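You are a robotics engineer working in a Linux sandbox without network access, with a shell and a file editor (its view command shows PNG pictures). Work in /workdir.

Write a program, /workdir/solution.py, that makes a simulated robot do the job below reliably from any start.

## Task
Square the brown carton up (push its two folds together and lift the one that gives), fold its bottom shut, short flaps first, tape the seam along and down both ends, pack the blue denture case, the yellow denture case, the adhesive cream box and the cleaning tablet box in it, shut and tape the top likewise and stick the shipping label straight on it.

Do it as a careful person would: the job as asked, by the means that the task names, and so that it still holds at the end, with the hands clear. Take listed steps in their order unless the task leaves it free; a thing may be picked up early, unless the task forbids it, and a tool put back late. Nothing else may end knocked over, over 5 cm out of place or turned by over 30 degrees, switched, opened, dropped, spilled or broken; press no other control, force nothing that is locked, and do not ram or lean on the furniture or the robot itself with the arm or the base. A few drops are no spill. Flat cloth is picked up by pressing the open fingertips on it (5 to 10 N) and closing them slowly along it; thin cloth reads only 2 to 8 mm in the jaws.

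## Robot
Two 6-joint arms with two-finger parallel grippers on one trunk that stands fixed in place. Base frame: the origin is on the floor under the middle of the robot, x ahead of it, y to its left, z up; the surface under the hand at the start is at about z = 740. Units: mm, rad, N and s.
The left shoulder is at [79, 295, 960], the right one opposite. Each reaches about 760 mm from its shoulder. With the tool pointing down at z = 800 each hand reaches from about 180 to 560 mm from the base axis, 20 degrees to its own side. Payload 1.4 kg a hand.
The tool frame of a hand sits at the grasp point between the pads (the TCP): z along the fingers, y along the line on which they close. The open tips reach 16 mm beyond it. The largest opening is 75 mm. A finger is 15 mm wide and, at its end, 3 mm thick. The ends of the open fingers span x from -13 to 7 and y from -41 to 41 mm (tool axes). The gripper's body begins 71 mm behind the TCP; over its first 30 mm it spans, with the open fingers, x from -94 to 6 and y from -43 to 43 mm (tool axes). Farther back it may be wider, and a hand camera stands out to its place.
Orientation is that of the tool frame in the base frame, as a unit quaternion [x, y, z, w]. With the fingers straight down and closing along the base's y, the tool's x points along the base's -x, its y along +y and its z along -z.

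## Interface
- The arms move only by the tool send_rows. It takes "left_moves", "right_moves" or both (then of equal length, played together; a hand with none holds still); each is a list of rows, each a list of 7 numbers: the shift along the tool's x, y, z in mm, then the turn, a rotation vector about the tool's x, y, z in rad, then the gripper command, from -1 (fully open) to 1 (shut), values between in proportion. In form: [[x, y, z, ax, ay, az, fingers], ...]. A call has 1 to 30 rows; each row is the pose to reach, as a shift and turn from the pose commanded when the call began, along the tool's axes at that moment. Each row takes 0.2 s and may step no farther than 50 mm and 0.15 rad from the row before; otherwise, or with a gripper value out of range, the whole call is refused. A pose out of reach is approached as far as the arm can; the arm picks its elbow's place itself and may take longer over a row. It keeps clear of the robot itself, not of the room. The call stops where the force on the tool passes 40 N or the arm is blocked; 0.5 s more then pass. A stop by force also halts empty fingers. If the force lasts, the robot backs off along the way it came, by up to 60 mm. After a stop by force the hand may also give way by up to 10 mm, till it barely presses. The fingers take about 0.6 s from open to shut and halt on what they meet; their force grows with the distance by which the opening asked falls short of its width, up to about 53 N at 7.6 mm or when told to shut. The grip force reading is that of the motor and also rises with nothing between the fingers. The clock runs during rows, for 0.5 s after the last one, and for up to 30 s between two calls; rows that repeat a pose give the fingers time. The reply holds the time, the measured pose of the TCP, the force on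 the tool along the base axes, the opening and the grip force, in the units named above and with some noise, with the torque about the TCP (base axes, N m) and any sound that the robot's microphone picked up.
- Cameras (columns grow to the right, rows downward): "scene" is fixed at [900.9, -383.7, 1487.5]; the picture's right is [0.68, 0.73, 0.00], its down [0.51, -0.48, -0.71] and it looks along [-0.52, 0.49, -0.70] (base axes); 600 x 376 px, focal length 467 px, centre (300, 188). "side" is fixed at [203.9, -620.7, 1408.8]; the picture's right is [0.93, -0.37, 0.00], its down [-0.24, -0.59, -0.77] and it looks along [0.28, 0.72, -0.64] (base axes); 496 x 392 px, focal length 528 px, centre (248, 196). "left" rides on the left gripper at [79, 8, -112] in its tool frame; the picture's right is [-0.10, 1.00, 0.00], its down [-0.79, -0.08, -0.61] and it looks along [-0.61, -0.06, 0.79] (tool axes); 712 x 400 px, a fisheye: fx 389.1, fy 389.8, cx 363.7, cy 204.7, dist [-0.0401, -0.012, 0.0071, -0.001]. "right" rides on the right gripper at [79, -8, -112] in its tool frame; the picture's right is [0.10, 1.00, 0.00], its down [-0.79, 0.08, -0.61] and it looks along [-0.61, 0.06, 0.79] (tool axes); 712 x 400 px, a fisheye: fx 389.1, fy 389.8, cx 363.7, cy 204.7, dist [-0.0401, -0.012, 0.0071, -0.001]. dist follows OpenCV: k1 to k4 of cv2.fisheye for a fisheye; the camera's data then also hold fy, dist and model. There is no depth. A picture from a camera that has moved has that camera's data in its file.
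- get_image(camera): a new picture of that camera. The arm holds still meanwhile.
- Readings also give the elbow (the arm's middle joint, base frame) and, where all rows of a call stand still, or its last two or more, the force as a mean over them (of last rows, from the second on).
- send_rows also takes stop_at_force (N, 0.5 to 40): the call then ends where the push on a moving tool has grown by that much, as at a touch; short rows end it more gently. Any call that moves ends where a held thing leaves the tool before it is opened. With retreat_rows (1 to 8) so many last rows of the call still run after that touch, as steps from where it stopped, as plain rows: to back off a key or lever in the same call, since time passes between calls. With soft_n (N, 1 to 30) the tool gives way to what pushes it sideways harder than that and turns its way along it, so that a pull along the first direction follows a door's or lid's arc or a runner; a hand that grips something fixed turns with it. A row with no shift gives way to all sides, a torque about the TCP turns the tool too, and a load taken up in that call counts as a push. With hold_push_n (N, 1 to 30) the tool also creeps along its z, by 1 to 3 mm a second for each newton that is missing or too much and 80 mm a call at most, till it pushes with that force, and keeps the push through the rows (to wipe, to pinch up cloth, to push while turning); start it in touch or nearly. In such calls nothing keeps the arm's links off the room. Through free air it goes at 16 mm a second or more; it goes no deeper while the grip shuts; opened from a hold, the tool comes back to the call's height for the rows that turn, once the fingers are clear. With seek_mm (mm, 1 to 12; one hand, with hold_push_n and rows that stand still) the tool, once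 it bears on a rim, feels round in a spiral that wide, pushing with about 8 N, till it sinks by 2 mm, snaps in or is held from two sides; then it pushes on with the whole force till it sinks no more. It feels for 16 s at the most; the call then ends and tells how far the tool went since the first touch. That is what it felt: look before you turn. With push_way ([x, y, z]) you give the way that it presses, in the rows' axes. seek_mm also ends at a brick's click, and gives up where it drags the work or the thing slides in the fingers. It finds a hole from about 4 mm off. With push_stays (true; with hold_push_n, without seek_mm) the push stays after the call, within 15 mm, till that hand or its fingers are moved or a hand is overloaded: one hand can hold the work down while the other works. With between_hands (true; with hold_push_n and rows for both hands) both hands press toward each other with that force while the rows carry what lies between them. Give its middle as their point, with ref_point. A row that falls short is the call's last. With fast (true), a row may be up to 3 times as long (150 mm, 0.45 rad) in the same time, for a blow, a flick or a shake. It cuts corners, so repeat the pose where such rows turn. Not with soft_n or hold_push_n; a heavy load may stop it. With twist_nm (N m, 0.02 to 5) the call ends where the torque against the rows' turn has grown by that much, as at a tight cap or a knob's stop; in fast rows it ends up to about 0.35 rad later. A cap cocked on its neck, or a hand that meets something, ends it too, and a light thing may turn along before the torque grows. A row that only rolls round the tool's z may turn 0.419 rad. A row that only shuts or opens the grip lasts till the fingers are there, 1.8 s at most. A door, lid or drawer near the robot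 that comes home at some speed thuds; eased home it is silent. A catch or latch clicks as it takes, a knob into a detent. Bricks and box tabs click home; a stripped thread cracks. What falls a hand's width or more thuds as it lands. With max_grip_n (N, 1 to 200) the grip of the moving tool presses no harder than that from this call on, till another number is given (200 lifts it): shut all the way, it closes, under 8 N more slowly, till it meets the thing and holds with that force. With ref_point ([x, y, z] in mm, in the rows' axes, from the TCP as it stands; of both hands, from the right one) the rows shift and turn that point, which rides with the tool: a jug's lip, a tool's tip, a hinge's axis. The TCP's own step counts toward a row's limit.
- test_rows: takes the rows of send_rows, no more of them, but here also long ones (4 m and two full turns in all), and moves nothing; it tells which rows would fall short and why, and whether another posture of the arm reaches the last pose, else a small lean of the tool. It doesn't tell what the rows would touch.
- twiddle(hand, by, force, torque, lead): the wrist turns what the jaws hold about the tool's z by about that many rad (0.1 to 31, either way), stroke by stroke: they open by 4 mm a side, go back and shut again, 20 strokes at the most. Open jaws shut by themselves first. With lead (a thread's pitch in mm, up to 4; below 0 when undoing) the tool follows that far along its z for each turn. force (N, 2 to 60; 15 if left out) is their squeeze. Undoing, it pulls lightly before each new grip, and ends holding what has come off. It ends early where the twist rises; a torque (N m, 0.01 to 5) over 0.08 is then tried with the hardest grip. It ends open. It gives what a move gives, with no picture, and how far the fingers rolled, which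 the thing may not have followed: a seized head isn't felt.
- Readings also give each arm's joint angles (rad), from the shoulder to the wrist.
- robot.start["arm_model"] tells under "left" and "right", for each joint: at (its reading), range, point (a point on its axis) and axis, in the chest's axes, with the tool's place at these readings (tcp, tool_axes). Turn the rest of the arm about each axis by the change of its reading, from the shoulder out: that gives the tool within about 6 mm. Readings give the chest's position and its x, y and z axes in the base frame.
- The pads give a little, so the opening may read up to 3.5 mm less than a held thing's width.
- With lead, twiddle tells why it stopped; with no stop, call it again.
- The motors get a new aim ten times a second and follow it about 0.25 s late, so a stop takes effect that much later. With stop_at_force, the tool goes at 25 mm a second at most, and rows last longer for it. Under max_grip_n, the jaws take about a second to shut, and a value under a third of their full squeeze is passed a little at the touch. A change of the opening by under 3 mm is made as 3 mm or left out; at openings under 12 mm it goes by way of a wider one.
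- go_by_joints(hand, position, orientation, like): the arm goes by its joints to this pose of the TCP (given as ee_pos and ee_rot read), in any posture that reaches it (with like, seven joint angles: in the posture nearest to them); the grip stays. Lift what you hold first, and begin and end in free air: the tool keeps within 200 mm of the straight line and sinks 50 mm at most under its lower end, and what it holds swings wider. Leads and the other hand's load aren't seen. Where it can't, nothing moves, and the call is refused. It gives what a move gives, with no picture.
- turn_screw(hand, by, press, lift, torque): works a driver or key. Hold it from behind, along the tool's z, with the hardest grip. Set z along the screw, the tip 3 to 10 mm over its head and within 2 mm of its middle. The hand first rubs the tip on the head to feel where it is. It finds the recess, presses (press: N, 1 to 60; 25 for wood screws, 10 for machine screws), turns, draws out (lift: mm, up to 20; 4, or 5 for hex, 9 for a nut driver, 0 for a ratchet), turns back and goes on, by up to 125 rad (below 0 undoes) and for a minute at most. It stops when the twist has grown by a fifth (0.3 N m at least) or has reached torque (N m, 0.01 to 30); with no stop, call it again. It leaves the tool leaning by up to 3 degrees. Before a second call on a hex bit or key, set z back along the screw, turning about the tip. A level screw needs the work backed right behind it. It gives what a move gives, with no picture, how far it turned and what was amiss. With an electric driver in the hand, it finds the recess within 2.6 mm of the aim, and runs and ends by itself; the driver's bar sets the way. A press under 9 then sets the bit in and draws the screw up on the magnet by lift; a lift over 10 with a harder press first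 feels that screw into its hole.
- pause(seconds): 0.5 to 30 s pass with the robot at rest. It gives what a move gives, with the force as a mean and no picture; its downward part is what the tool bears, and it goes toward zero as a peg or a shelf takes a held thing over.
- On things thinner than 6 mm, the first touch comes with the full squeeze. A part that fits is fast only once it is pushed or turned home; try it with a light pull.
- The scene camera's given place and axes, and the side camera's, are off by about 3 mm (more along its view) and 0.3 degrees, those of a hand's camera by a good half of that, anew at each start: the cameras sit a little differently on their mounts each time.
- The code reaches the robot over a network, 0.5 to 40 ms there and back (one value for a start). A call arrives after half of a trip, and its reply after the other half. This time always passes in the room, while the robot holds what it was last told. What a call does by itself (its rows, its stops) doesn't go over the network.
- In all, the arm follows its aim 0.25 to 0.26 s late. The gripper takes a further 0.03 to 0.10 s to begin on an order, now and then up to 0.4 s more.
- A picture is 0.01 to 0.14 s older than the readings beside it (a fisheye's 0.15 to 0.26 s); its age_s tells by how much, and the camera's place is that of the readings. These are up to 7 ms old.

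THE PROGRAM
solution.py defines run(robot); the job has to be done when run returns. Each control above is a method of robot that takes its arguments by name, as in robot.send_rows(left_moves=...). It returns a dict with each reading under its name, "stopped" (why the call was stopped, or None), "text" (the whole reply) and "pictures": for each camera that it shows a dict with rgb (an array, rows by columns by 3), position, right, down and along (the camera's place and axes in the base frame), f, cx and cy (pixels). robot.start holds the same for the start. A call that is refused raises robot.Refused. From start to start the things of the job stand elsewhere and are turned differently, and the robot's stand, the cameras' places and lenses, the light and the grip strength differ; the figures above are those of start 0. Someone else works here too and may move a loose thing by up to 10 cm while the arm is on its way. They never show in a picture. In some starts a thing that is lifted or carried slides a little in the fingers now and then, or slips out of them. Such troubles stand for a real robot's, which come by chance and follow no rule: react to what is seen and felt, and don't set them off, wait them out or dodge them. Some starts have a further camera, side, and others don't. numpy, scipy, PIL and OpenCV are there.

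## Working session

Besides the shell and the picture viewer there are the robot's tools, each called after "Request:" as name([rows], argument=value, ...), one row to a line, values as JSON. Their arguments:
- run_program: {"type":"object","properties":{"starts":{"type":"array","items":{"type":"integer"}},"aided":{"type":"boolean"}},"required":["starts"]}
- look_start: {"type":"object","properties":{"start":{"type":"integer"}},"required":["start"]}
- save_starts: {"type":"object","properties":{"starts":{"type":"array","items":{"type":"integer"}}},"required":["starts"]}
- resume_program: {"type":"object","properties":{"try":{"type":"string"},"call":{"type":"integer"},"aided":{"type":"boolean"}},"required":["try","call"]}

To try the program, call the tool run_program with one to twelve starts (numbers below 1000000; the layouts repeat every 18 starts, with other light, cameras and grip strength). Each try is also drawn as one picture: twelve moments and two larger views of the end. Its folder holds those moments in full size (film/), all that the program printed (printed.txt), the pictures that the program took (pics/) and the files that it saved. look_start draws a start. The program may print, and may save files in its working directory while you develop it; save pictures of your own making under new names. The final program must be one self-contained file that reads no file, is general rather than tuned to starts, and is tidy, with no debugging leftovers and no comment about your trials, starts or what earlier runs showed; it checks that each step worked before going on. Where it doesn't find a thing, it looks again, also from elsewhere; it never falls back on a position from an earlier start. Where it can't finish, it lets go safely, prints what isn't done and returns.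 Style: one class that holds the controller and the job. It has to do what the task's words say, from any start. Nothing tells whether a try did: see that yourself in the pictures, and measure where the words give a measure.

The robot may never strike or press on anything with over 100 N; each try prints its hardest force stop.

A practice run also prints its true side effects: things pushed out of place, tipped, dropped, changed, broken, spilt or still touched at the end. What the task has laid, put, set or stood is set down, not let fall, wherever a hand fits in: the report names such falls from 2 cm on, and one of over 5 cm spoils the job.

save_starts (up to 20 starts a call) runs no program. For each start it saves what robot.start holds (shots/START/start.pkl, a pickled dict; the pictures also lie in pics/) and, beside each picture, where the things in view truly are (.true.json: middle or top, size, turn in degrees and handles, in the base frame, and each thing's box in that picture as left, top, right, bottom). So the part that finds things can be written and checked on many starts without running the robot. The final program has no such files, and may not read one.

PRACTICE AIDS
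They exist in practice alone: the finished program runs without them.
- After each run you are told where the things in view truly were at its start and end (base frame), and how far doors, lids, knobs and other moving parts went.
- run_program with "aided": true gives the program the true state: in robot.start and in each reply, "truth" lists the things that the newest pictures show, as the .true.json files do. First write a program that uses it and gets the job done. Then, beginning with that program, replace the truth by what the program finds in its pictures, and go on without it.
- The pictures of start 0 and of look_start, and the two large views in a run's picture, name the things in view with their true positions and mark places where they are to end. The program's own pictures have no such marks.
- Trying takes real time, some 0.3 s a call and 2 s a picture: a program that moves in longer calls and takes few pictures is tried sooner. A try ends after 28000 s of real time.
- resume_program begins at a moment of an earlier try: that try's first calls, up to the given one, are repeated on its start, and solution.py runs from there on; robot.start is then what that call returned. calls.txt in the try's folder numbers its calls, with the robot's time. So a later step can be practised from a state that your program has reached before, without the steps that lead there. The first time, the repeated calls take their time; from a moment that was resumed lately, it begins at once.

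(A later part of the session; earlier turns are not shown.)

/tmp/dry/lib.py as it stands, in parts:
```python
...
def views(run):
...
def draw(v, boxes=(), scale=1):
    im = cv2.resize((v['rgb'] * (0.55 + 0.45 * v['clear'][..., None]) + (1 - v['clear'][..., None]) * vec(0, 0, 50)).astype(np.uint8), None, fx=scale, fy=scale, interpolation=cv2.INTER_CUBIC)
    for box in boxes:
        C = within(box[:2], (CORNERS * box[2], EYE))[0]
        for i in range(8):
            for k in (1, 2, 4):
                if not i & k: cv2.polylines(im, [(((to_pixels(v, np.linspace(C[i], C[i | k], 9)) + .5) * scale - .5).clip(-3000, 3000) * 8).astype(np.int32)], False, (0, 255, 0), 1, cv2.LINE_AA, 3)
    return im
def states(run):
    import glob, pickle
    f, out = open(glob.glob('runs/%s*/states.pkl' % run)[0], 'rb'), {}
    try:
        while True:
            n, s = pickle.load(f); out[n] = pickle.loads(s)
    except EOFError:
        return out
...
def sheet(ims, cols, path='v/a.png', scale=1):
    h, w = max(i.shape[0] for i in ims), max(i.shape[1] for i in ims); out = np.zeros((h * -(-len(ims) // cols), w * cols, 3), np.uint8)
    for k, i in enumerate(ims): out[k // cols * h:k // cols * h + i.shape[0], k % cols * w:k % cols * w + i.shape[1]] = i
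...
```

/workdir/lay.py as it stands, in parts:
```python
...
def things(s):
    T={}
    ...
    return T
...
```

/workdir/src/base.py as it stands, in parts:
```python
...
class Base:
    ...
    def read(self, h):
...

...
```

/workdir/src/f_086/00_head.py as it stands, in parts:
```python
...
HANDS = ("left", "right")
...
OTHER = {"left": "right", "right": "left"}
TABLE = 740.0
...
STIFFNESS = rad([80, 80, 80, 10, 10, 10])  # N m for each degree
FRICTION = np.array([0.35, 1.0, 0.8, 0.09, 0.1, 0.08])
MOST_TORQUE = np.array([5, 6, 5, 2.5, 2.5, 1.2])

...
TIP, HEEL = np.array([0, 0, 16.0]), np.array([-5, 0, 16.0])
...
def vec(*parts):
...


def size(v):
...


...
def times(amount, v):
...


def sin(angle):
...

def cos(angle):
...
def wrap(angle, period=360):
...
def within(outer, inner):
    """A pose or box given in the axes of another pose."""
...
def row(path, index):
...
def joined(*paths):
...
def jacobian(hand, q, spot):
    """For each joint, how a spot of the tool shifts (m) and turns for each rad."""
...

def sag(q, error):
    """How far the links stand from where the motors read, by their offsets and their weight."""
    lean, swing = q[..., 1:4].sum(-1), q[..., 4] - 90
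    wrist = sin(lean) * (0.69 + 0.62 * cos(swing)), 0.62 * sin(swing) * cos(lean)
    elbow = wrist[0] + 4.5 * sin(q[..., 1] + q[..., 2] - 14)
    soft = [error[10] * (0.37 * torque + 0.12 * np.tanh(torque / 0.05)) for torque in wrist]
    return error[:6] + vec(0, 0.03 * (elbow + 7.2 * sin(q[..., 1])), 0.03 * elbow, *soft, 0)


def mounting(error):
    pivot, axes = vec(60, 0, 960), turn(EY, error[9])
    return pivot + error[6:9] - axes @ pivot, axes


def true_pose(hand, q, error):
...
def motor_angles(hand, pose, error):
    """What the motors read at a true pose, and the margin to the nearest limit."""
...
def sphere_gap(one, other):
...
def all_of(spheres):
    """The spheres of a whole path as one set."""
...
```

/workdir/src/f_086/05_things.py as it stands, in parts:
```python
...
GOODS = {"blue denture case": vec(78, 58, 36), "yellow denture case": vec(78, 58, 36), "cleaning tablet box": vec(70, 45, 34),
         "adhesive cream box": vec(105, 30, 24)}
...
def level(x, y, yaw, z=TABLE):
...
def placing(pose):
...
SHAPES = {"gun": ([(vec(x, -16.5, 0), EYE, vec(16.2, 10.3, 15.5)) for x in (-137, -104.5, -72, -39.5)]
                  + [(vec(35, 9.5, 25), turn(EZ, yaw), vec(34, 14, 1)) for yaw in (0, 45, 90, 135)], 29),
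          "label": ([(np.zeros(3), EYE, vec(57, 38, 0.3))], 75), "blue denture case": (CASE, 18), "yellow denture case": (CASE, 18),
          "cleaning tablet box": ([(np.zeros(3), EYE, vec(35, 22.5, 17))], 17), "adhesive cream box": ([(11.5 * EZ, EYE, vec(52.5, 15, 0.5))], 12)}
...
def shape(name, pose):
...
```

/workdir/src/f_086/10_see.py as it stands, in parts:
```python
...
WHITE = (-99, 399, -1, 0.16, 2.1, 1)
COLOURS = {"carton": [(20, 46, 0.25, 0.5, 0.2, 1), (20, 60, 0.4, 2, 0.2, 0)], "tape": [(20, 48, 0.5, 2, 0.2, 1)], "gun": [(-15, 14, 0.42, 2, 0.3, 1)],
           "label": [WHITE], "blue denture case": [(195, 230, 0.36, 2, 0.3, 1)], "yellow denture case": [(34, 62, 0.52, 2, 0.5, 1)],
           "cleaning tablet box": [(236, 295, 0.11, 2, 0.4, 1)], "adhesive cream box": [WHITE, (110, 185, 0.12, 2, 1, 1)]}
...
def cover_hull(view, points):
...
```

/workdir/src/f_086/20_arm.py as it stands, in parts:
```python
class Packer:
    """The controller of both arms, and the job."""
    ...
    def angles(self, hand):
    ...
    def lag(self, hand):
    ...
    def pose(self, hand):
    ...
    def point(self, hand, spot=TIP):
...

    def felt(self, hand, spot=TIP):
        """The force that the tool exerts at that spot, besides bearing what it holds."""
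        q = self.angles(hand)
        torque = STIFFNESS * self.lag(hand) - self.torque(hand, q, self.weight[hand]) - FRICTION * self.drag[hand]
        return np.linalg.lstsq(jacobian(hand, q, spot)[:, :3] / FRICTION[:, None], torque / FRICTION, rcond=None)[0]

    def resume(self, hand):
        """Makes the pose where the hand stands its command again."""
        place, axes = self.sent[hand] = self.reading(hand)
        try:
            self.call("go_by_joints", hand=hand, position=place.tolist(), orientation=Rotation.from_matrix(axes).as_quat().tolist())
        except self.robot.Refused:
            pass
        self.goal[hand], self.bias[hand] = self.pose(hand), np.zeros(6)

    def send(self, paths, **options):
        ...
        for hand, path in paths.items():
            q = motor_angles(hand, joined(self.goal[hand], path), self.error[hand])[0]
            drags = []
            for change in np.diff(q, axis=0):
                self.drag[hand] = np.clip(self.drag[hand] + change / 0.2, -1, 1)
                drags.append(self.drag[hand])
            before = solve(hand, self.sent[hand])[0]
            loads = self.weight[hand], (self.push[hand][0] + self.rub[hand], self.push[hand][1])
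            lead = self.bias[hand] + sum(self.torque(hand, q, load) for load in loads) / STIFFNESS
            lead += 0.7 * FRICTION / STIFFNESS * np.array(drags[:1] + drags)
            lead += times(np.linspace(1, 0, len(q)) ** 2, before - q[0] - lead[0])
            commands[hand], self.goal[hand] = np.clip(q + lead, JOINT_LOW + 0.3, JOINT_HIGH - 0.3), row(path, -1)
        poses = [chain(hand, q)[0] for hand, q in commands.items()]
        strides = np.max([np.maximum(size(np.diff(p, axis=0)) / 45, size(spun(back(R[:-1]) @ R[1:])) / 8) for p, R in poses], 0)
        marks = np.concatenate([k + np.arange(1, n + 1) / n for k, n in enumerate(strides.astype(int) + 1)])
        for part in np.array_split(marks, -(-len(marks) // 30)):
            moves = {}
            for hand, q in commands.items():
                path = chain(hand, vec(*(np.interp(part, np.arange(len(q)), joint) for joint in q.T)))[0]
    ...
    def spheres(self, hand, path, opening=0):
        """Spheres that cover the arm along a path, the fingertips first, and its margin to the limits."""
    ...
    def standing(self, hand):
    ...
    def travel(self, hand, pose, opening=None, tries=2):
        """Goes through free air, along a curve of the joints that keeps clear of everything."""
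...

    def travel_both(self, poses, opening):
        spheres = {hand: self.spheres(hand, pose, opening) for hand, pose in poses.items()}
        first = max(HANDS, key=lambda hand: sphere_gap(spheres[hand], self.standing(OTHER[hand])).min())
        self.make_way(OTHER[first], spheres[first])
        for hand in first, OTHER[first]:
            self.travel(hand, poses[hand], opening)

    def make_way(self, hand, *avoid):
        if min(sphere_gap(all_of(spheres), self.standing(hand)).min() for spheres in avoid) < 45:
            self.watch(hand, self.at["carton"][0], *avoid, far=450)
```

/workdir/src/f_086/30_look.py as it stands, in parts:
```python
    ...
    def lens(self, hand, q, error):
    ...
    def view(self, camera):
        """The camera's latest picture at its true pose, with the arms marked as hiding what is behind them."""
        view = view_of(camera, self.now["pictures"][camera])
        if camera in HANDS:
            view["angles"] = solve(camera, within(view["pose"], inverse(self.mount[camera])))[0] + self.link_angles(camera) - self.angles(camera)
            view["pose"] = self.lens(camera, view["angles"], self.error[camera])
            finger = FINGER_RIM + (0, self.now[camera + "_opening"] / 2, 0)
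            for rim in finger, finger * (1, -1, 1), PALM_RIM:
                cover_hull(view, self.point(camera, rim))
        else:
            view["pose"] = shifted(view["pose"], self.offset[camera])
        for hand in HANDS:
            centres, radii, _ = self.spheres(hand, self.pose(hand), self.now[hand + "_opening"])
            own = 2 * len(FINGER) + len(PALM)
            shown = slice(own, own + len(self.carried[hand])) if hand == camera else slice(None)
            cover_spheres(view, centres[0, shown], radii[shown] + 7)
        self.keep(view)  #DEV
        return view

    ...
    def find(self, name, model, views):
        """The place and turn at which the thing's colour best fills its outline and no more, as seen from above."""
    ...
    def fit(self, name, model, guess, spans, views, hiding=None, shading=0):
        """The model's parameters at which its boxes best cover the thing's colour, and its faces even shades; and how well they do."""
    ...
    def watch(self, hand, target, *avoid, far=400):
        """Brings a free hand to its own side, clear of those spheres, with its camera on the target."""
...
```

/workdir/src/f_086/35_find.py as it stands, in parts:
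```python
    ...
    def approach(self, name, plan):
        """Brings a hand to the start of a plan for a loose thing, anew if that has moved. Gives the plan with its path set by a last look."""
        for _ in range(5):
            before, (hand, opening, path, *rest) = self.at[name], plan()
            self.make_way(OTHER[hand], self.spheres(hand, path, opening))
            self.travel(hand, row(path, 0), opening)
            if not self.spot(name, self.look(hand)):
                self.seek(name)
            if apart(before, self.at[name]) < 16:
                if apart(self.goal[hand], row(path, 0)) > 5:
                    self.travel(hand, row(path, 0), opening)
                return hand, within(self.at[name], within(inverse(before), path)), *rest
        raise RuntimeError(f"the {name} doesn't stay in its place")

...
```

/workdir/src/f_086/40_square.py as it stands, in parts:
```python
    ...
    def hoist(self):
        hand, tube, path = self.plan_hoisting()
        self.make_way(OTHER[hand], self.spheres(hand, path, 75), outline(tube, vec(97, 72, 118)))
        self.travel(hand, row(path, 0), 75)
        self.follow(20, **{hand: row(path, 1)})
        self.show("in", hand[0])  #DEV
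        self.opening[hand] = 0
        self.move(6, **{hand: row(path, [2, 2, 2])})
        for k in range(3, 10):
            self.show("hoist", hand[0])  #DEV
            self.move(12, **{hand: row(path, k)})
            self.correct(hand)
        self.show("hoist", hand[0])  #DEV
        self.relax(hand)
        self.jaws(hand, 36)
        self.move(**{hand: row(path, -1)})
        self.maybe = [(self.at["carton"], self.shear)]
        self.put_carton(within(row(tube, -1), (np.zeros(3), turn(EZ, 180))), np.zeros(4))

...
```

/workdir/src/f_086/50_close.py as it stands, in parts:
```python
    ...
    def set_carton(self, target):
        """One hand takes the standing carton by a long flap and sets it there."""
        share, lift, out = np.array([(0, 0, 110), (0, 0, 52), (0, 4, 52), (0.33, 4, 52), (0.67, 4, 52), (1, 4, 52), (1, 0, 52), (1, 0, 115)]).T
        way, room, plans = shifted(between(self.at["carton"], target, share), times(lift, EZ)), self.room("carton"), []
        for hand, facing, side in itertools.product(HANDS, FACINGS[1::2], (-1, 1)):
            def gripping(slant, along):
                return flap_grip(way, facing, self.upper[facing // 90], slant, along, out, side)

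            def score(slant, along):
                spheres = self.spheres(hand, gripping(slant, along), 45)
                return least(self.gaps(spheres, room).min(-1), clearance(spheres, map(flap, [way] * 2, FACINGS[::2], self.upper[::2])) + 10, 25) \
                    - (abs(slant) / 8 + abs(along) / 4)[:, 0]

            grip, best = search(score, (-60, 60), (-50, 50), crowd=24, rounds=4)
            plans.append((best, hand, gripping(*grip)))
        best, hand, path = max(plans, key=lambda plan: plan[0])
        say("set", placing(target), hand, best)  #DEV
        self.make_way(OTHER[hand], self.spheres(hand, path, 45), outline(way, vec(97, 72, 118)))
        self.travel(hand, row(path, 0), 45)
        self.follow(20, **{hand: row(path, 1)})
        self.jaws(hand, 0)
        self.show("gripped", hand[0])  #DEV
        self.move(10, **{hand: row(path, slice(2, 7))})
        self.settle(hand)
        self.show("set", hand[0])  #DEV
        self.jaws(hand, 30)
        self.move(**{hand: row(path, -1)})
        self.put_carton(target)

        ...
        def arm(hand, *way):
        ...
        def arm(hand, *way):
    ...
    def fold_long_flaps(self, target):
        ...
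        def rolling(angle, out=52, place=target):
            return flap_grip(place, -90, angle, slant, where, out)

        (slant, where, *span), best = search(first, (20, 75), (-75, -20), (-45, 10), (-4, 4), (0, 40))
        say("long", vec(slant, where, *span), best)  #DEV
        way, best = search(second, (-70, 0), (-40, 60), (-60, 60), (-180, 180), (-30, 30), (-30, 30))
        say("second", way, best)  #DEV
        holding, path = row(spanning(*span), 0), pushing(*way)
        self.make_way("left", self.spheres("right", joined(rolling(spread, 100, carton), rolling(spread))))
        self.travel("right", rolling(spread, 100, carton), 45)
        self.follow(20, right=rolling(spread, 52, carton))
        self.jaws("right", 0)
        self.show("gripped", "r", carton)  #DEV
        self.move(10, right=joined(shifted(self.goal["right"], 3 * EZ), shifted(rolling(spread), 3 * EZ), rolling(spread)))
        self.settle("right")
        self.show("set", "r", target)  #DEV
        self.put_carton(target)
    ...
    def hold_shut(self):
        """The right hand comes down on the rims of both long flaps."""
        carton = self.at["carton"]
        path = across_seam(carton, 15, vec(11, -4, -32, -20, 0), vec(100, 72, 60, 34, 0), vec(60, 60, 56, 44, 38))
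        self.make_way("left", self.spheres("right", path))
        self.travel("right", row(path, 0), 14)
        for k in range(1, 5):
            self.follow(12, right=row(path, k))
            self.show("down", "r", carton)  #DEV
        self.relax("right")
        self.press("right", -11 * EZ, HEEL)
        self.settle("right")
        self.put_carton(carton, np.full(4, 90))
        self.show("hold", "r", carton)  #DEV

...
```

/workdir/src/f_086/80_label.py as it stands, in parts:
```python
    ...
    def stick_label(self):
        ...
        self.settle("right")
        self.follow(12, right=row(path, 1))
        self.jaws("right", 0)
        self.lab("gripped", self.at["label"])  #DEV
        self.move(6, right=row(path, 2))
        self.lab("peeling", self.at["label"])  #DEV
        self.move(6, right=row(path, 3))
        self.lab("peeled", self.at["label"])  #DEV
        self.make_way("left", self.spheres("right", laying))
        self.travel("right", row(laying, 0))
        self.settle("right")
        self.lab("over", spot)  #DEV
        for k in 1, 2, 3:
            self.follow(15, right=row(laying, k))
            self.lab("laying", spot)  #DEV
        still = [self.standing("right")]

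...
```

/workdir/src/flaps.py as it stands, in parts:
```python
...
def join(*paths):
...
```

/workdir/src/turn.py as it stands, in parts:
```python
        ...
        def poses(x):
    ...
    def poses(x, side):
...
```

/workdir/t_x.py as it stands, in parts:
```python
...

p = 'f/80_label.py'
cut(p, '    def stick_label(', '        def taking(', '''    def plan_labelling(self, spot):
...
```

```bash
cd /workdir && cat t_fr3.py; cat lib.py | head -70; grep -n "label\|lab\b" runs/086_start24*/dbg.txt | tail -22 | cut -c1-200
```

```text
from lib import *
def grav(q):
    lean, swing = q[1:4].sum(), q[4] - 90
    w = sin(lean) * (0.69 + 0.62 * cos(swing)); e = w + 4.5 * sin(q[1] + q[2] - 14)
    return vec(0, e + 7.2 * sin(q[1]), e, w, 0.62 * sin(swing) * cos(lean), 0)
np.set_printoptions(precision=2)
for run in ('086_start19', '086_start23', '086_start24', '086_start26'):
    St = states(run)
    for hand in HANDS:
        R = []
        for n in range(2, max(St)):
            s, p = St[n], St[n - 1]
            if s['push'][hand][0].any() or s['was'].get('stopped'): continue
            q = deg(np.delete(s['was'][hand + '_joint angles'], 2)); q0 = deg(np.delete(p['was'][hand + '_joint angles'], 2))
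            load = apply(jacobian(hand, q, s['weight'][hand][1])[..., :3], s['weight'][hand][0])
            R.append((STIFFNESS * (solve(hand, s['sent'][hand])[0] - q) - load, s['drag'][hand], grav(q) - load, q - q0))
        tau, d, g, dq = np.array(R).transpose(1, 0, 2); out = []
        for j in range(6):
            ok = (abs(d[:, j]) == 1) & (dq[:, j] * d[:, j] > 1)
            A = np.c_[d[ok, j], d[ok, j] * abs(g[ok, j]), g[ok, j]]; y = tau[ok, j]; w = np.ones(len(y))
            for _ in range(10):
                x = np.linalg.lstsq(A * w[:, None], y * w, rcond=None)[0]; r = y - A @ x; w = 1 / np.sqrt(1 + (r / (0.2 * FRICTION[j])) ** 2)
            out.append('%.2f %.2f %.2f (%.2f)' % (*x, np.median(abs(r))) if 0 < j < 5 else '%.2f' % x[0])
        print(run[-2:], hand[0], ' | '.join(out))
"""Loads the dev build for offline tests."""
import sys, subprocess, json
import fake
import solution as S
from solution import *
S.DBG = sys.stdout
def packer(s=5):
    return Packer(fake.Fake(s))
def views(run):
    import glob, pickle
    f, out = open(glob.glob('runs/%s/views.pkl' % run)[0], 'rb'), []
    try:
        while True:
            v = pickle.load(f); v['rgb'] = cv2.imdecode(v.pop('png'), 1); v['clear'] = cv2.imdecode(v['clear'], 0)
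            v['planes'] = cv2.split(sharpened(v['rgb'])); out.append(v)
            v['T'] = {t['name'].replace('brown carton ', ''): t for t in v.pop('truth') or []}
    except EOFError:
        return out
def draw(v, boxes=(), scale=1):
    im = cv2.resize((v['rgb'] * (0.55 + 0.45 * v['clear'][..., None]) + (1 - v['clear'][..., None]) * vec(0, 0, 50)).astype(np.uint8), None, fx=scale, fy=scale, interpolation=cv2.INTER_CUBIC)
    for box in boxes:
        C = within(box[:2], (CORNERS * box[2], EYE))[0]
        for i in range(8):
            for k in (1, 2, 4):
                if not i & k: cv2.polylines(im, [(((to_pixels(v, np.linspace(C[i], C[i | k], 9)) + .5) * scale - .5).clip(-3000, 3000) * 8).astype(np.int32)], False, (0, 255, 0), 1, cv2.LINE_AA, 3)
    return im
def states(run):
    import glob, pickle
    f, out = open(glob.glob('runs/%s*/states.pkl' % run)[0], 'rb'), {}
    try:
        while True:
            n, s = pickle.load(f); out[n] = pickle.loads(s)
    except EOFError:
        return out
def truth(s):
    import glob
    T = {}
    for f in glob.glob('shots/%d/pics/*.true.json' % s):
        t = json.load(open(f))
        for x in (t if isinstance(t, list) else t['things']): T[x['name'].replace('brown carton ', '')] = x
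    return T
def flat_of(T):
    f = T['front bottom flap']; v = vec(*f['axis']) * (1, 1, 0); v = unit(v); u = np.cross(v, EZ); c = vec(*f['pivot']) + 48 * u - 70 * v; c[2] = 740
    return c, turn(EZ, heading(u))
def layout(s):
    import pickle
    b = packer(s); T = truth(s); flat = flat_of(T); b.bench = pickle.load(open('bench.pkl', 'rb'))[s]
    for n in GOODS: b.put(n, (vec(*T[n]['centre']), turn(EZ, T[n]['yaw'])))
    L = T['shipping label']; R = turn(EZ, L['yaw']); d = R[:, 1] * np.sign(R[:, 1] @ flat[1][:, 0])
    b.put('label', (vec(*L['centre']), turn(EZ, heading(d))))
    g = T.get('red tape gun'); b.put('gun', (vec(*g['centre']), turn(EZ, g['yaw'])) if g else within(b.bench, (vec(45, 282, 29), turn(EZ, 5))))
    b.things.update({n: [within(b.bench, x)] for n, x in FURNITURE.items()})
    b.put_carton(lying(flat, 2))
    return b
def shot(s):
    import pickle
    return pickle.load(open('shots/%d/start.pkl' % s, 'rb'))
def sheet(ims, cols, path='v/a.png', scale=1):
    h, w = max(i.shape[0] for i in ims), max(i.shape[1] for i in ims); out = np.zeros((h * -(-len(ims) // cols), w * cols, 3), np.uint8)
    for k, i in enumerate(ims): out[k // cols * h:k // cols * h + i.shape[0], k % cols * w:k % cols * w + i.shape[1]] = i
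    cv2.imwrite(path, cv2.resize(out[..., ::-1], None, fx=scale, fy=scale, interpolation=cv2.INTER_AREA))
def rect(view, pose, u=(-300, 700), v=(-700, 500), mm=3, z=0):
    U, V = np.meshgrid(np.arange(u[1], u[0], -mm), np.arange(v[1], v[0], -mm), indexing='ij')
    px = to_pixels(view, within(pose, (vec(U, V, z), EYE))[0]).astype(np.float32)
    return cv2.remap(view['rgb'], px[..., 0], px[..., 1], cv2.INTER_LINEAR)
def top(boxes, spheres=(), text='', x=(100, 800), y=(-400, 700), mm=2.2):
    im = np.full((int((x[1] - x[0]) / mm), int((y[1] - y[0]) / mm), 3), 255, np.uint8)
    px = lambda p: np.int32(vec(y[1] - p[..., 1], x[1] - p[..., 0]) / mm)
    for k in range(-400, 801, 100):
        cv2.line(im, px(vec(k, -400)).tolist(), px(vec(k, 700)).tolist(), (225, 225, 225)); cv2.line(im, px(vec(0, k)).tolist(), px(vec(900, k)).tolist(), (225, 225, 225) if k else (150, 150, 150))
4:  seen 91 label q96 [ 1.5 -1.1  0.3]
288:STAGE 880 1216s label
289:label [27.6 35.1  4.3  0.5] 13.7
290:  seen 883 label q92 [ 2.2 -0.8  0. ]
291:   label [4.1 1.1 8. ] -0.0 {'size': [76.0, 114.0, 0.0], 'tilt': 0, 'foot_top_z': [815.0, 832.0]}
293:   label [-0.4 -1.1 15. ] -0.0 {'size': [76.0, 114.0, 0.0], 'tilt': 4, 'foot_top_z': [815.0, 845.0]}
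295:   label [10.8 -1.1 70. ] -0.0 {'size': [76.0, 114.0, 0.0], 'tilt': 53, 'foot_top_z': [841.0, 930.0]}
297:   label [54.5  0.4 87. ] 0.2 {'size': [76.0, 114.0, 0.0], 'tilt': 47, 'foot_top_z': [889.0, 968.0]}
299:   label [31.3 -0.3 39. ] 0.2 {'size': [76.0, 114.0, 0.0], 'tilt': 47, 'foot_top_z': [840.0, 920.0]}
301:   label [ 5.8 -1.1 16. ] 0.2 {'size': [76.0, 114.0, 0.0], 'tilt': 17, 'foot_top_z': [840.0, 874.0]}
303:   label [ 2.3 -1.8  9. ] -0.8 {'size': [76.0, 114.0, 0.0], 'tilt': 0, 'foot_top_z': [840.0, 861.0]}
308:   label [-1.8 -1.1 -1. ] -0.8 {'size': [76.0, 114.0, 0.0], 'tilt': 0, 'foot_top_z': [840.0, 840.0]}
314:   label [-1.8 -1.1 -1. ] -0.8 {'size': [76.0, 114.0, 0.0], 'tilt': 0, 'foot_top_z': [840.0, 840.0]}
```

```bash
cd /workdir && for s in 19 23 24 26; do echo == $s; awk '/STAGE.*blue/{p=1} p' runs/086_start$s*/dbg.txt | grep -v "^pair\|^rip" | head -16 | cut -c1-170; done
```

```text
== 19
STAGE 533 721s blue denture case
plan blue denture case left -13.6
fetch left 6.4
  seen 536 blue d q77 [ 1.2 -3.8 -1.1]
541 at blue denture case btf=-14 Ftf=-15 lw=89 rbf=89 [-289.  142.   32.] t90 |l [-9. -1.  3.] e [-1. -1.  2.] 0 F [ 0.  0. -1.]
width 62.6 11.7
549 down btf=-14 Fbf=90 Ftf=-15 lbf=89 lw=89 rbf=89 [-1. 75. -1.] t90 |l [ 65. 189. -27.] e [-2.  0.  0.] 1 F [0. 1. 3.]
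     item [ 0.7  4.9 -1.9] 7
  seen 559 blue d q80 [ 1.3 -3.2  1.4]
STAGE 559 761s blue denture case
plan blue denture case left 8.4
  seen 562 blue d q76 [ 1.1 -3.6 -0.5]
567 at blue denture case Fbf=90 Ftf=-15 lbf=89 lw=89 rbf=89 [419.0, 34.0, 748.0] 39 t90 |l [-14.   0.   5.] e [0. 0. 0.] 0 F [0. 0. 1.]
width 58.0 11.0
TEXT 569 stopped in row 5 (left hand): the held thing left the tool; the commanded pose is now the measured one
  seen 579 blue d q79 [ 1.  -4.5  1.7]
== 23
STAGE 535 714s blue denture case
plan blue denture case left 9.8
  seen 538 blue d q41 [-0.8 -4.5 -2.9]
  seen 545 blue d q80 [-0.2 -3.9  1.1]
551 at blue denture case btf=-14 Ftf=-14 rbf=89 [356.0, 50.0, 748.0] 39 t90 |l [-9. -2.  5.] e [-1. -1. -1.] 0 F [0. 0. 1.]
width 58.1 14.5
TEXT 554 left hand out of reach, approached as far as the arm can: row 19 (row 19: the arm would meet the other arm; short by 26.0 mm and 0.017 rad)
TEXT 556 left hand out of reach, approached as far as the arm can: row 8 (row 8: the arm would meet the other arm; short by 18.0 mm and 0.035 rad)
STAGE 557 753s FAILED the left arm is stopped on its way
== 24
STAGE 535 740s blue denture case
plan blue denture case left 9.9
  seen 538 blue d q79 [1.  0.5 0. ]
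543 at blue denture case btf=-15 Ftf=-15 lw=89 rbf=89 [-276.  131.   32.] t90 |l [-8.  2.  3.] e [ 0.  2. -3.] 0 F [0. 0. 1.]
width 57.8 12.7
  shift [-0.5  0.7] q77
  seen 549 carton q77 [333. 113. 791.] 58 err [ 1. -1.  0.] [-0.  0. -0.] shear 0.4 +0 flaps [ -0. -15.   1. -15.] [-0.  0.  3. -1.]
555 down bbf=90 btf=-15 Fbf=90 Ftf=-15 lbf=89 rbf=89 [332.0, 113.0, 748.0] 58 t90 |l [51. 29. -1.] e [0. 2. 1.] 0 F [0. 0. 0.]
     item [ 1.3  5.4 -4. ] 21
  seen 565 carton q78 [333. 113. 791.] 58 err [ 1. -1.  0.] [-0. -0. -1.] shear 0.4 +0 flaps [ -0. -15.   1. -15.] [-0. -1.  1. -2.]
  inside [ 58.  29. -26.] [  88. -188.  -33.] [-136. -212.  -34.] [-197. -119.  -39.] [0, 0, 0, 0]
STAGE 565 785s yellow denture case
plan yellow denture case left 10.2
  seen 568 yellow q33 [ 0.2 -0.4 -0.6]
  seen 575 yellow q75 [-0.  -0.9 -0.6]
581 at yellow denture case bbf=90 btf=-15 lbf=89 rbf=89 [332.0, 113.0, 748.0] 58 t90 |l [-1.  0.  7.] e [-1.  0.  1.] 0 F [0. 0. 1.]
== 26
STAGE 533 718s blue denture case
plan blue denture case left 6.9
  seen 536 blue d q66 [ 9.4 -3.2  0.9]
plan blue denture case left 8.7
  seen 539 blue d q70 [ 9.5 -3.5 -1. ]
544 at blue denture case btf=-15 Ftf=-14 lw=89 rbf=89 [-336.   82.   33.] t90 |l [11.  3.  2.] e [ 0.  2. -4.] 0 F [-1.  0.  1.]
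width 58.3 14.2
TEXT 546 stopped in row 5 (left hand): the held thing left the tool; the commanded pose is now the measured one
  seen 556 blue d q80 [-0.1 -1.8 -0.1]
STAGE 556 754s blue denture case
plan blue denture case left 9.3
  seen 559 blue d q70 [ 8.3 -3.9  0.5]
564 at blue denture case btf=-15 Ftf=-14 rbf=89 [390.0, 88.0, 748.0] 39 t90 |l [14. -1.  7.] e [-1. -1.  1.] 0 F [ 0.  0. -1.]
width 57.8 16.2
TEXT 567 left hand out of reach, approached as far as the arm can: row 18 (row 18: the arm would meet the other arm; short by 15.0 mm and 0.017 rad)
TEXT 568 left hand out of reach, approached as far as the arm can: row 1 (row 1: the arm would meet the other arm; short by 17.0 mm and 0.035 rad)
```

```bash
cd /workdir && python3 t_fr3.py; cat > /tmp/a.py <<'E'
from lib import *
ims=[]
for run,calls in (('086_start26',(536,)),('086_start23',(538,)),('086_start24',(568,883))):
    V=views(run); St=states(run)
    for c in calls:
        v=[v for v in V if v['call']==c][0]; s=St[c+1]
        ims.append(draw(v,[shape(n,s['at'][n])[1 if 'case' in n else 0] for n in GOODS]))
sheet(ims,2)
E
PYTHONPATH=. python3 /tmp/a.py
```

```text
19 l 0.39 | 0.17 0.12 0.01 (0.19) | -0.11 0.19 -0.05 (0.23) | 0.06 0.04 0.07 (0.04) | 0.06 0.05 -0.03 (0.02) | 0.06
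19 r 0.44 | 0.54 0.09 -0.03 (0.22) | 0.75 -0.00 -0.02 (0.25) | 0.06 0.05 0.02 (0.04) | 0.05 0.23 0.03 (0.05) | 0.07
23 l 0.39 | 0.11 0.12 -0.04 (0.18) | -0.03 0.15 0.02 (0.20) | 0.06 0.03 0.08 (0.04) | 0.07 0.09 0.01 (0.02) | 0.06
23 r 0.30 | 0.65 0.05 -0.01 (0.20) | 0.62 0.04 0.02 (0.23) | 0.06 0.04 -0.02 (0.04) | 0.04 0.31 0.15 (0.05) | 0.07
24 l 0.45 | 0.39 0.10 0.03 (0.27) | 0.38 0.05 0.05 (0.29) | 0.12 -0.03 -0.02 (0.06) | 0.04 0.16 -0.03 (0.03) | 0.05
24 r 0.27 | 0.52 0.08 -0.03 (0.22) | 0.52 0.07 0.01 (0.32) | 0.06 0.03 0.00 (0.05) | 0.06 0.19 0.02 (0.04) | 0.08
26 l 0.38 | 0.19 0.12 -0.04 (0.18) | 0.24 0.10 0.03 (0.22) | 0.06 0.03 0.05 (0.05) | 0.03 0.18 -0.07 (0.03) | 0.07
26 r 0.35 | 0.57 0.07 -0.01 (0.21) | 0.12 0.14 -0.02 (0.25) | 0.06 0.02 -0.01 (0.05) | 0.04 0.24 0.06 (0.05) | 0.09Traceback (most recent call last):
  File "/tmp/a.py", line 1, in <module>
    from lib import *
  File "/workdir/lib.py", line 4, in <module>
    import solution as S
  File "/workdir/solution.py", line 8, in <module>
    import cv2
ModuleNotFoundError: No module named 'cv2'
```

View /workdir/v/a.png

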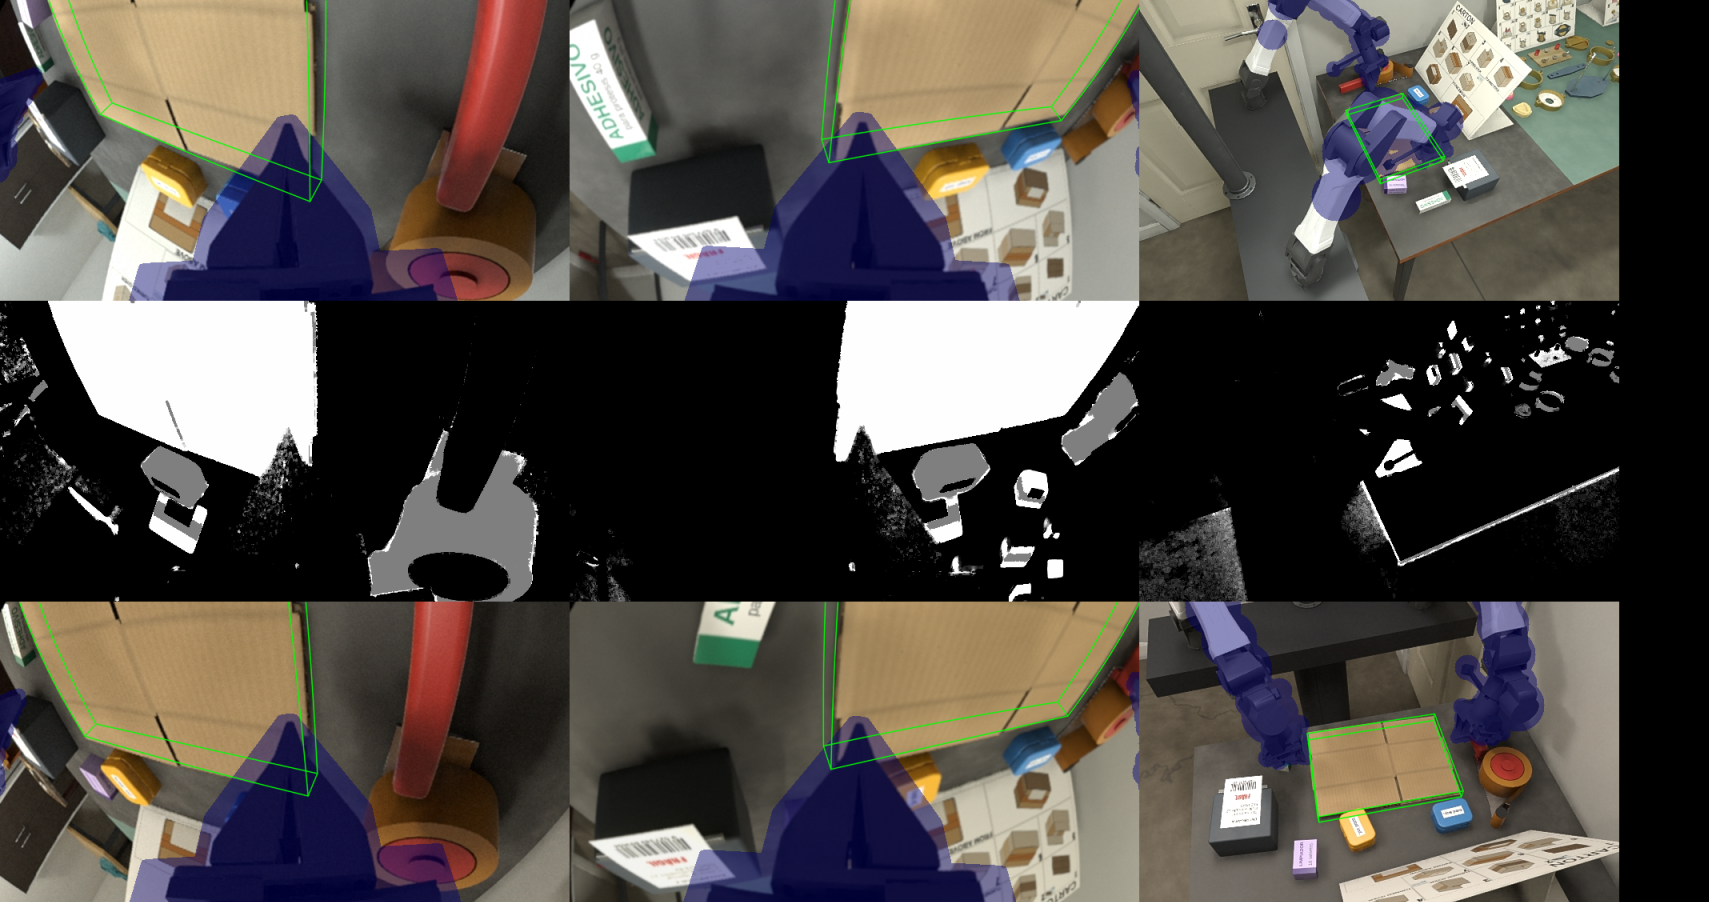

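```bash
cd /workdir && cp /tmp/a.py t_a.py && python3 t_a.py
```

```text
(no output)
```

View /workdir/v/a.png

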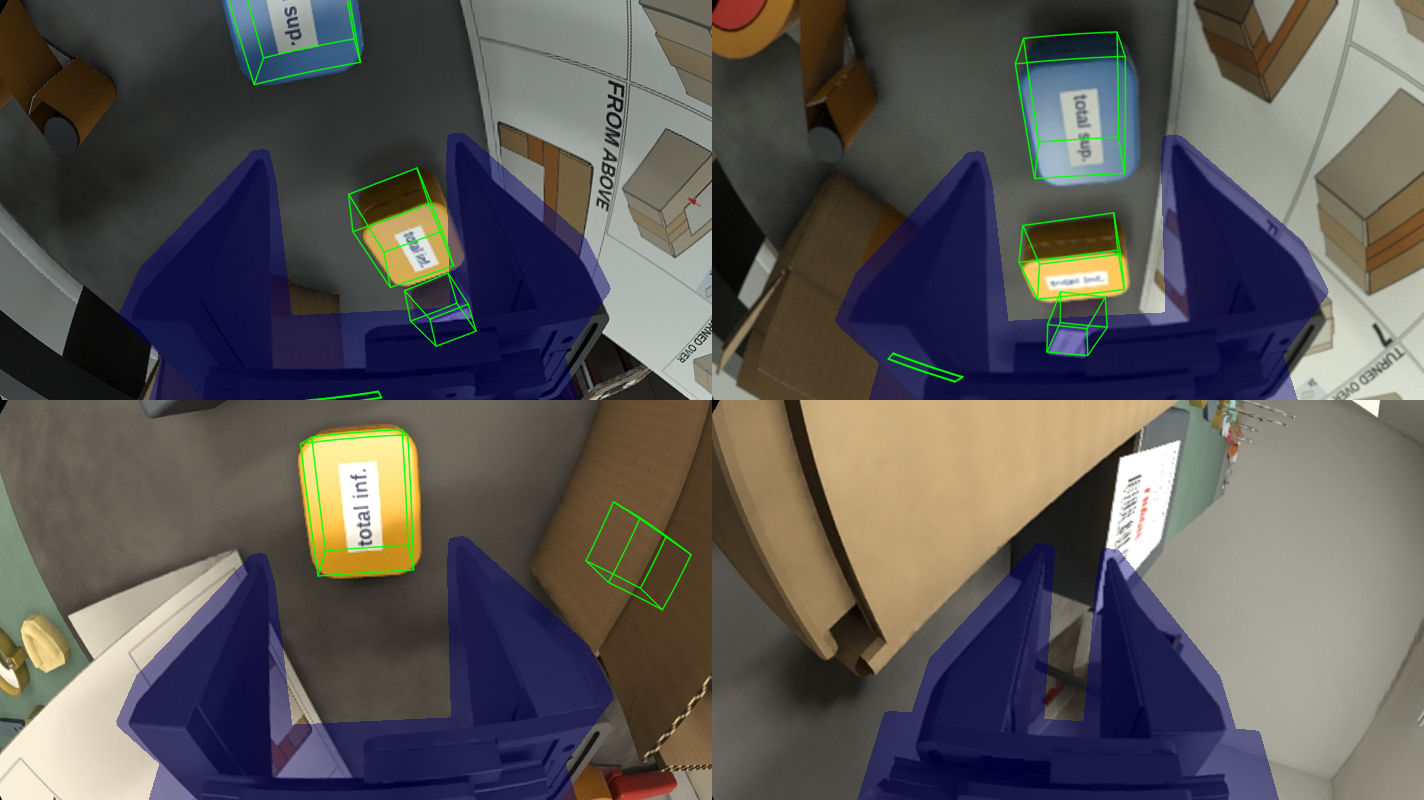

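```bash
cd /workdir && cat > t_a.py <<'E'
from lib import *
import pickle
def test():
  for run in ('086_start19','086_start23','086_start24','086_start26'):
    V=views(run); St=states(run); out=[]
    for v in V:
        if v['call']<530 or v['camera'] not in HANDS or v['call']+1 not in St: continue
        b=Packer.__new__(Packer); vars(b).update(St[v['call']])
        for n in GOODS:
            t=v['T'].get(n)
            if t and b.things[n] and size(vec(*t['centre'])-v['pose'][0])<230 and size(b.at[n][0]-t['centre'])<25:
                f,q=b.fit(n,lambda x,y,w: shape(n,level(x,y,w,TABLE+SHAPES[n][1])),placing(b.at[n]),(15,15,60),[v])
                out.append('%s%d q%d (%d %d %d)'%(n[:2],v['call'],100*q,*(f[:2]-t['centre'][:2]).round(),round(wrap(f[2]-t['yaw'],90))))
    b=Packer.__new__(Packer); vars(b).update(St[92]); W=[v for v in V if v['call']<90 and v['camera'] in HANDS and v['call']>0]
    for v in W: v['pose']=b.lens(v['camera'],v['angles'],b.error[v['camera']])
    for n in list(GOODS)[:2]:
        t=[v['T'][n] for v in W if n in v['T']][0]; m=lambda x,y,w: shape(n,level(x,y,w,TABLE+SHAPES[n][1]))
        f,q=b.fit(n,m,b.find(n,m,W),(15,15,60),W); out.append('| %s q%d (%d %d %d)'%(n[:2],100*q,*(f[:2]-t['centre'][:2]).round(),round(wrap(f[2]-t['yaw'],90))))
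    print(run[-2:],*out)
test()
STICK=(-99,399,-1,0.2,1.5,0)
COLOURS['blue denture case']+=[(198,228,0.15,2,1.5,1),STICK]
COLOURS['yellow denture case']+=[(44,66,0.22,2,2.2,1),STICK]
test()
E
python3 t_a.py
```

```text
19 bl536 q77 (1 -4 -3) ye536 q0 (1 -5 0) bl562 q76 (1 -4 -1) bl582 q76 (1 -4 0) | bl q88 (1 -4 -2) | ye q85 (1 -5 -2)
23 bl538 q41 (5 -6 12) | bl q86 (-1 -4 -2) | ye q79 (-1 -5 2)
24 bl538 q78 (1 0 -1) ye568 q32 (4 29 -1) cl606 q96 (1 -1 0) ad606 q53 (1 0 0) ad633 q94 (1 0 0) | bl q86 (1 -1 -2) | ye q76 (0 0 0)
26 bl539 q70 (10 -3 -1) bl559 q70 (9 -4 0) | bl q86 (2 -1 -1) | ye q85 (1 -2 -2)
19 bl536 q94 (1 -4 -3) ye536 q0 (1 -5 0) bl562 q92 (1 -4 -1) bl582 q92 (1 -4 0) | bl q99 (2 -4 -1) | ye q96 (2 -5 0)
23 bl538 q95 (4 -9 1) | bl q99 (0 -4 1) | ye q95 (1 -5 2)
24 bl538 q94 (1 1 -1) ye568 q94 (-1 0 -1) cl606 q96 (1 -1 0) ad606 q53 (1 0 0) ad633 q94 (1 0 0) | bl q99 (2 0 -2) | ye q98 (0 -1 -1)
26 bl539 q94 (10 -3 -1) bl559 q94 (9 -4 0) | bl q99 (2 -1 -2) | ye q97 (2 -2 -2)
```

```bash
cd /workdir && grep -h "held" runs/086_start{19,24}*/dbg.txt | grep -v TEXT; cat > t_a.py <<'E'
from lib import *
import re,glob
ims=[]
for run in ('086_start24','086_start19'):
    V=views(run); St=states(run)
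    calls=[int(l.split()[1]) for l in open(glob.glob('runs/%s*/dbg.txt'%run)[0]) if l.startswith('  held')]
    for c in calls[:3]:
        v=[v for v in V if v['call']==c][0]; b=Packer.__new__(Packer); vars(b).update(St[c]); b.now=b.was
        ims.append(draw(v,shape('gun',within(b.pose('left'),b.gun_hold))[2:5]))
sheet(ims,3,scale=0.75)
E
python3 t_a.py
```

```text
  held 160 [ 7.4  7.  -6.4] q79 [-1.9 -5.4 28.3]
  held 343 [ 1.3 -2.8  0. ] q86 [-0.2 -5.7  0.4]
  held 348 [-2.   0.2 -0.4] q16 [ 2.6 -5.3  2. ]
  held 428 [ 0.6 -2.3 -0.7] q82 [ 0.4 -5.3  1.1]
  held 159 [ 7.5  2.1 -5.3] q75 [-8.4 -1.   5.6]
  held 342 [ 6.  -0.4  0. ] q71 [ 1.7 -0.5  0.8]
  held 347 [ 0.  -0.1  0. ] q7 [ 1.3 -0.2  3.5]
  held 429 [ 0.4  0.6 -0.2] q73 [2.2 1.1 1.7]
  held 778 [2.8 0.  0.8] q67 [-0.2  1.2  0.6]
  held 783 [ 0.4 -0.3  0. ] q31 [ 2.3 -0.8  4.1]
  held 863 [ 2.1 -0.  -0.4] q69 [0.  1.8 1.4]
  held 977 [-1.6  1.2 -0.4] q82 [-1.2  2.2  1.7]
```

View /workdir/v/a.png

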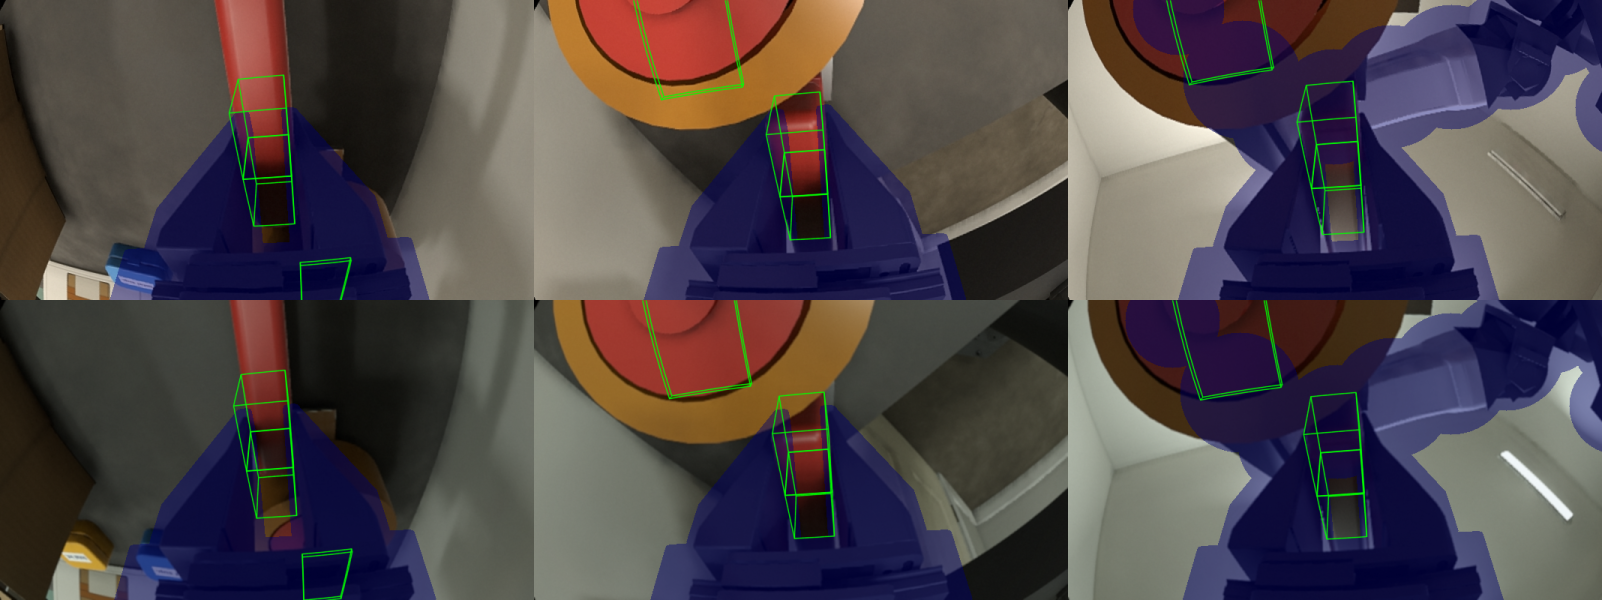

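```bash
cd /workdir && cat ed.py && cat > /tmp/e1.py <<'E'
import sys; sys.path.insert(0,'/workdir')
import re
def sub(f,a,b,n=1):
    p='/workdir/f/'+f+'.py'; s=open(p).read(); assert s.count(a)>=1,(f,a); assert n!=1 or s.count(a)==1,(f,a,s.count(a)); open(p,'w').write(s.replace(a,b))
def cut(f,a,b,new=''):
    p='/workdir/f/'+f+'.py'; s=open(p).read(); i=s.index(a); j=s.index(b,i) if b else len(s); open(p,'w').write(s[:i]+new+s[j:]); return s[i:j]
sub('00_head','FRICTION = np.array([0.35, 1.0, 0.8, 0.09, 0.1, 0.08])\n','')
cut('00_head','def sag(','def mounting','''def burden(q):
    """The torques of the arm's own weight."""
    lean, swing = q[..., 1:4].sum(-1), q[..., 4] - 90
    wrist = sin(lean) * (0.69 + 0.62 * cos(swing))
    elbow = wrist + 4.5 * sin(q[..., 1] + q[..., 2] - 14)
    return vec(0, elbow + 7.2 * sin(q[..., 1]), elbow, wrist, 0.62 * sin(swing) * cos(lean), 0)


def friction(q, torque):
    """The joints' friction while they exert that torque besides bearing the arm."""
    return (0.38, 0.35, 0.3, 0.06, 0.06, 0.07) + abs(burden(q) - torque) * (0, 0.1, 0.1, 0.04, 0.12, 0)


def sag(q, error):
    """How far the links stand from where the motors read, by their offsets and their weight."""
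    torque = burden(q)
    return error[:6] + np.where(np.arange(6) < 3, 0.03 * torque, error[10] * (0.37 * torque + 0.12 * np.tanh(torque / 0.05)))


''')
cut('20_arm','    def felt(','    def resume')
open('/workdir/f/dev1.py','a').write('''
    def felt(self, hand, spot=TIP):
        q, w = self.angles(hand), np.array([0.35, 1.0, 0.8, 0.09, 0.1, 0.08])
        torque = STIFFNESS * self.lag(hand)
        torque = torque - self.torque(hand, q, self.weight[hand]) - friction(q, torque) * self.drag[hand]
        return np.linalg.lstsq(jacobian(hand, q, spot)[:, :3] / w[:, None], torque / w, rcond=None)[0]
''')
cut('20_arm','            lead = self.bias[hand] + sum(','            lead += times(','''            torque = sum(self.torque(hand, q, load) for load in loads)
            lead = self.bias[hand] + (torque + 0.75 * friction(q, torque) * (drags[:1] + drags)) / STIFFNESS
''')
cut('20_arm','    def travel_both(',None,'''    def travel_both(self, poses, opening):
        first = max(HANDS, key=lambda hand: sphere_gap(self.spheres(hand, poses[hand], opening), self.standing(OTHER[hand])).min())
        self.make_way(first, poses[first])
        for hand in first, OTHER[first]:
            self.travel(hand, poses[hand], opening)

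    def make_way(self, hand, path, *avoid):
        """Takes the other hand aside if it is near this one's path, the way there, or those spheres."""
        ends = motor_angles(hand, joined(self.goal[hand], row(path, 0)), self.error[hand])[0]
        avoid = *avoid, self.spheres(hand, joined(true_pose(hand, np.linspace(*ends, 5)[2:4], self.error[hand]), path), 45)
        if min(sphere_gap(all_of(spheres), self.standing(OTHER[hand])).min() for spheres in avoid) < 45:
            self.watch(OTHER[hand], self.at["carton"][0], *avoid, far=450)
''')
sub('35_find','self.make_way(OTHER[hand], self.spheres(hand, path, opening))','self.make_way(hand, path)')
sub('40_square','self.make_way(OTHER[hand], self.spheres(hand, path, 75), ','self.make_way(hand, path, ')
sub('50_close','self.make_way(OTHER[hand], self.spheres(hand, path, 45), ','self.make_way(hand, path, ')
sub('50_close','self.make_way("left", self.spheres("right", joined(rolling(spread, 100, carton), rolling(spread))))','self.make_way("right", joined(rolling(spread, 100, carton), rolling(spread)))')
sub('50_close','self.make_way("left", self.spheres("right", path))','self.make_way("right", path)')
sub('80_label','self.make_way("left", self.spheres("right", laying))','self.make_way("right", laying)')
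# colours
cut('10_see','WHITE =','CARD =','''WHITE, STICKER = (-99, 399, -1, 0.16, 2.1, 1), (-99, 399, -1, 0.2, 1.5, 0)
COLOURS = {"carton": [(20, 46, 0.25, 0.5, 0.2, 1), (20, 60, 0.4, 2, 0.2, 0)], "gun": [(-15, 14, 0.42, 2, 0.3, 1)], "label": [WHITE],
           "blue denture case": [(195, 230, 0.36, 2, 0.3, 1), (198, 228, 0.15, 2, 1.5, 1), STICKER],
           "yellow denture case": [(34, 62, 0.52, 2, 0.5, 1), (44, 66, 0.22, 2, 2.2, 1), STICKER],
           "cleaning tablet box": [(236, 295, 0.11, 2, 0.4, 1)], "adhesive cream box": [WHITE, (110, 185, 0.12, 2, 1, 1)]}
''')
sub('30_look','''                cover_hull(view, self.point(camera, rim))
''','''                cover_hull(view, self.point(camera, rim))
            view["clear nearby"] = view["clear"].copy()
''')
E
python3 /tmp/e1.py; cp /tmp/e1.py /tmp/e0.py; sed -i '7,$d' /tmp/e0.py; cp /tmp/e0.py e0.py
cat > t_a.py <<'E'
from lib import *
import glob
for run in ('086_start19','086_start23','086_start24','086_start26'):
    St=states(run); out=[]
    for l in open(glob.glob('runs/%s*/dbg.txt'%run)[0]):
        w=l.split()
        if len(w)>2 and w[0].isdigit() and w[1] in('gripped','spread','short','roll','outside'):
            s=St[int(w[0])]['was']; out.append(w[1][:3]+' '+'/'.join('%.1f,%d'%(s[h+'_opening'],s[h+'_grip_force']) for h in HANDS if '|'+h[0] in l))
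    print(*out)
E
python3 t_a.py
```

```text
def sub(path, a, b, n=1):
    s=open(path).read(); assert a in s, (path, a); open(path,'w').write(s.replace(a,b) if n==0 else s.replace(a,b,n))
def cut(path, a, b, new):
    s=open(path).read(); i=s.index(a); j=s.index(b, i+1) if b else len(s); open(path,'w').write(s[:i]+new+s[j:])
gri 2.5,57 spr 2.6,56/2.6,57 sho 0.0,43/0.0,43 gri 2.6,56 rol 75.0,0/2.6,57 out 0.0,40/2.6,57 gri 2.5,57 spr 2.6,57/2.6,57
gri 2.7,49 spr 2.7,50/2.7,49 sho 0.0,38/0.0,38 gri 2.7,50 rol 75.1,0/2.7,50 out 0.0,31/2.7,50 gri 2.7,50 spr 2.7,49/2.7,49
gri 2.5,57 spr 2.5,57/2.5,58 sho 0.0,41/0.0,44 gri 2.5,57 rol 75.0,0/2.5,58 out 0.0,44/2.5,58 gri 2.5,57 spr 2.5,58/2.5,58 sho 0.0,44/0.0,44 gri 2.5,58 rol 75.0,0/2.5,58 out 0.0,40/2.5,57 gri 0.2,58
gri 2.5,51 spr 2.5,52/2.7,52 sho 0.0,35/0.0,35 gri 2.5,51 rol 74.8,0/2.5,52 out 0.0,36/2.5,51 gri 2.5,52 spr 2.7,52/2.5,52
```

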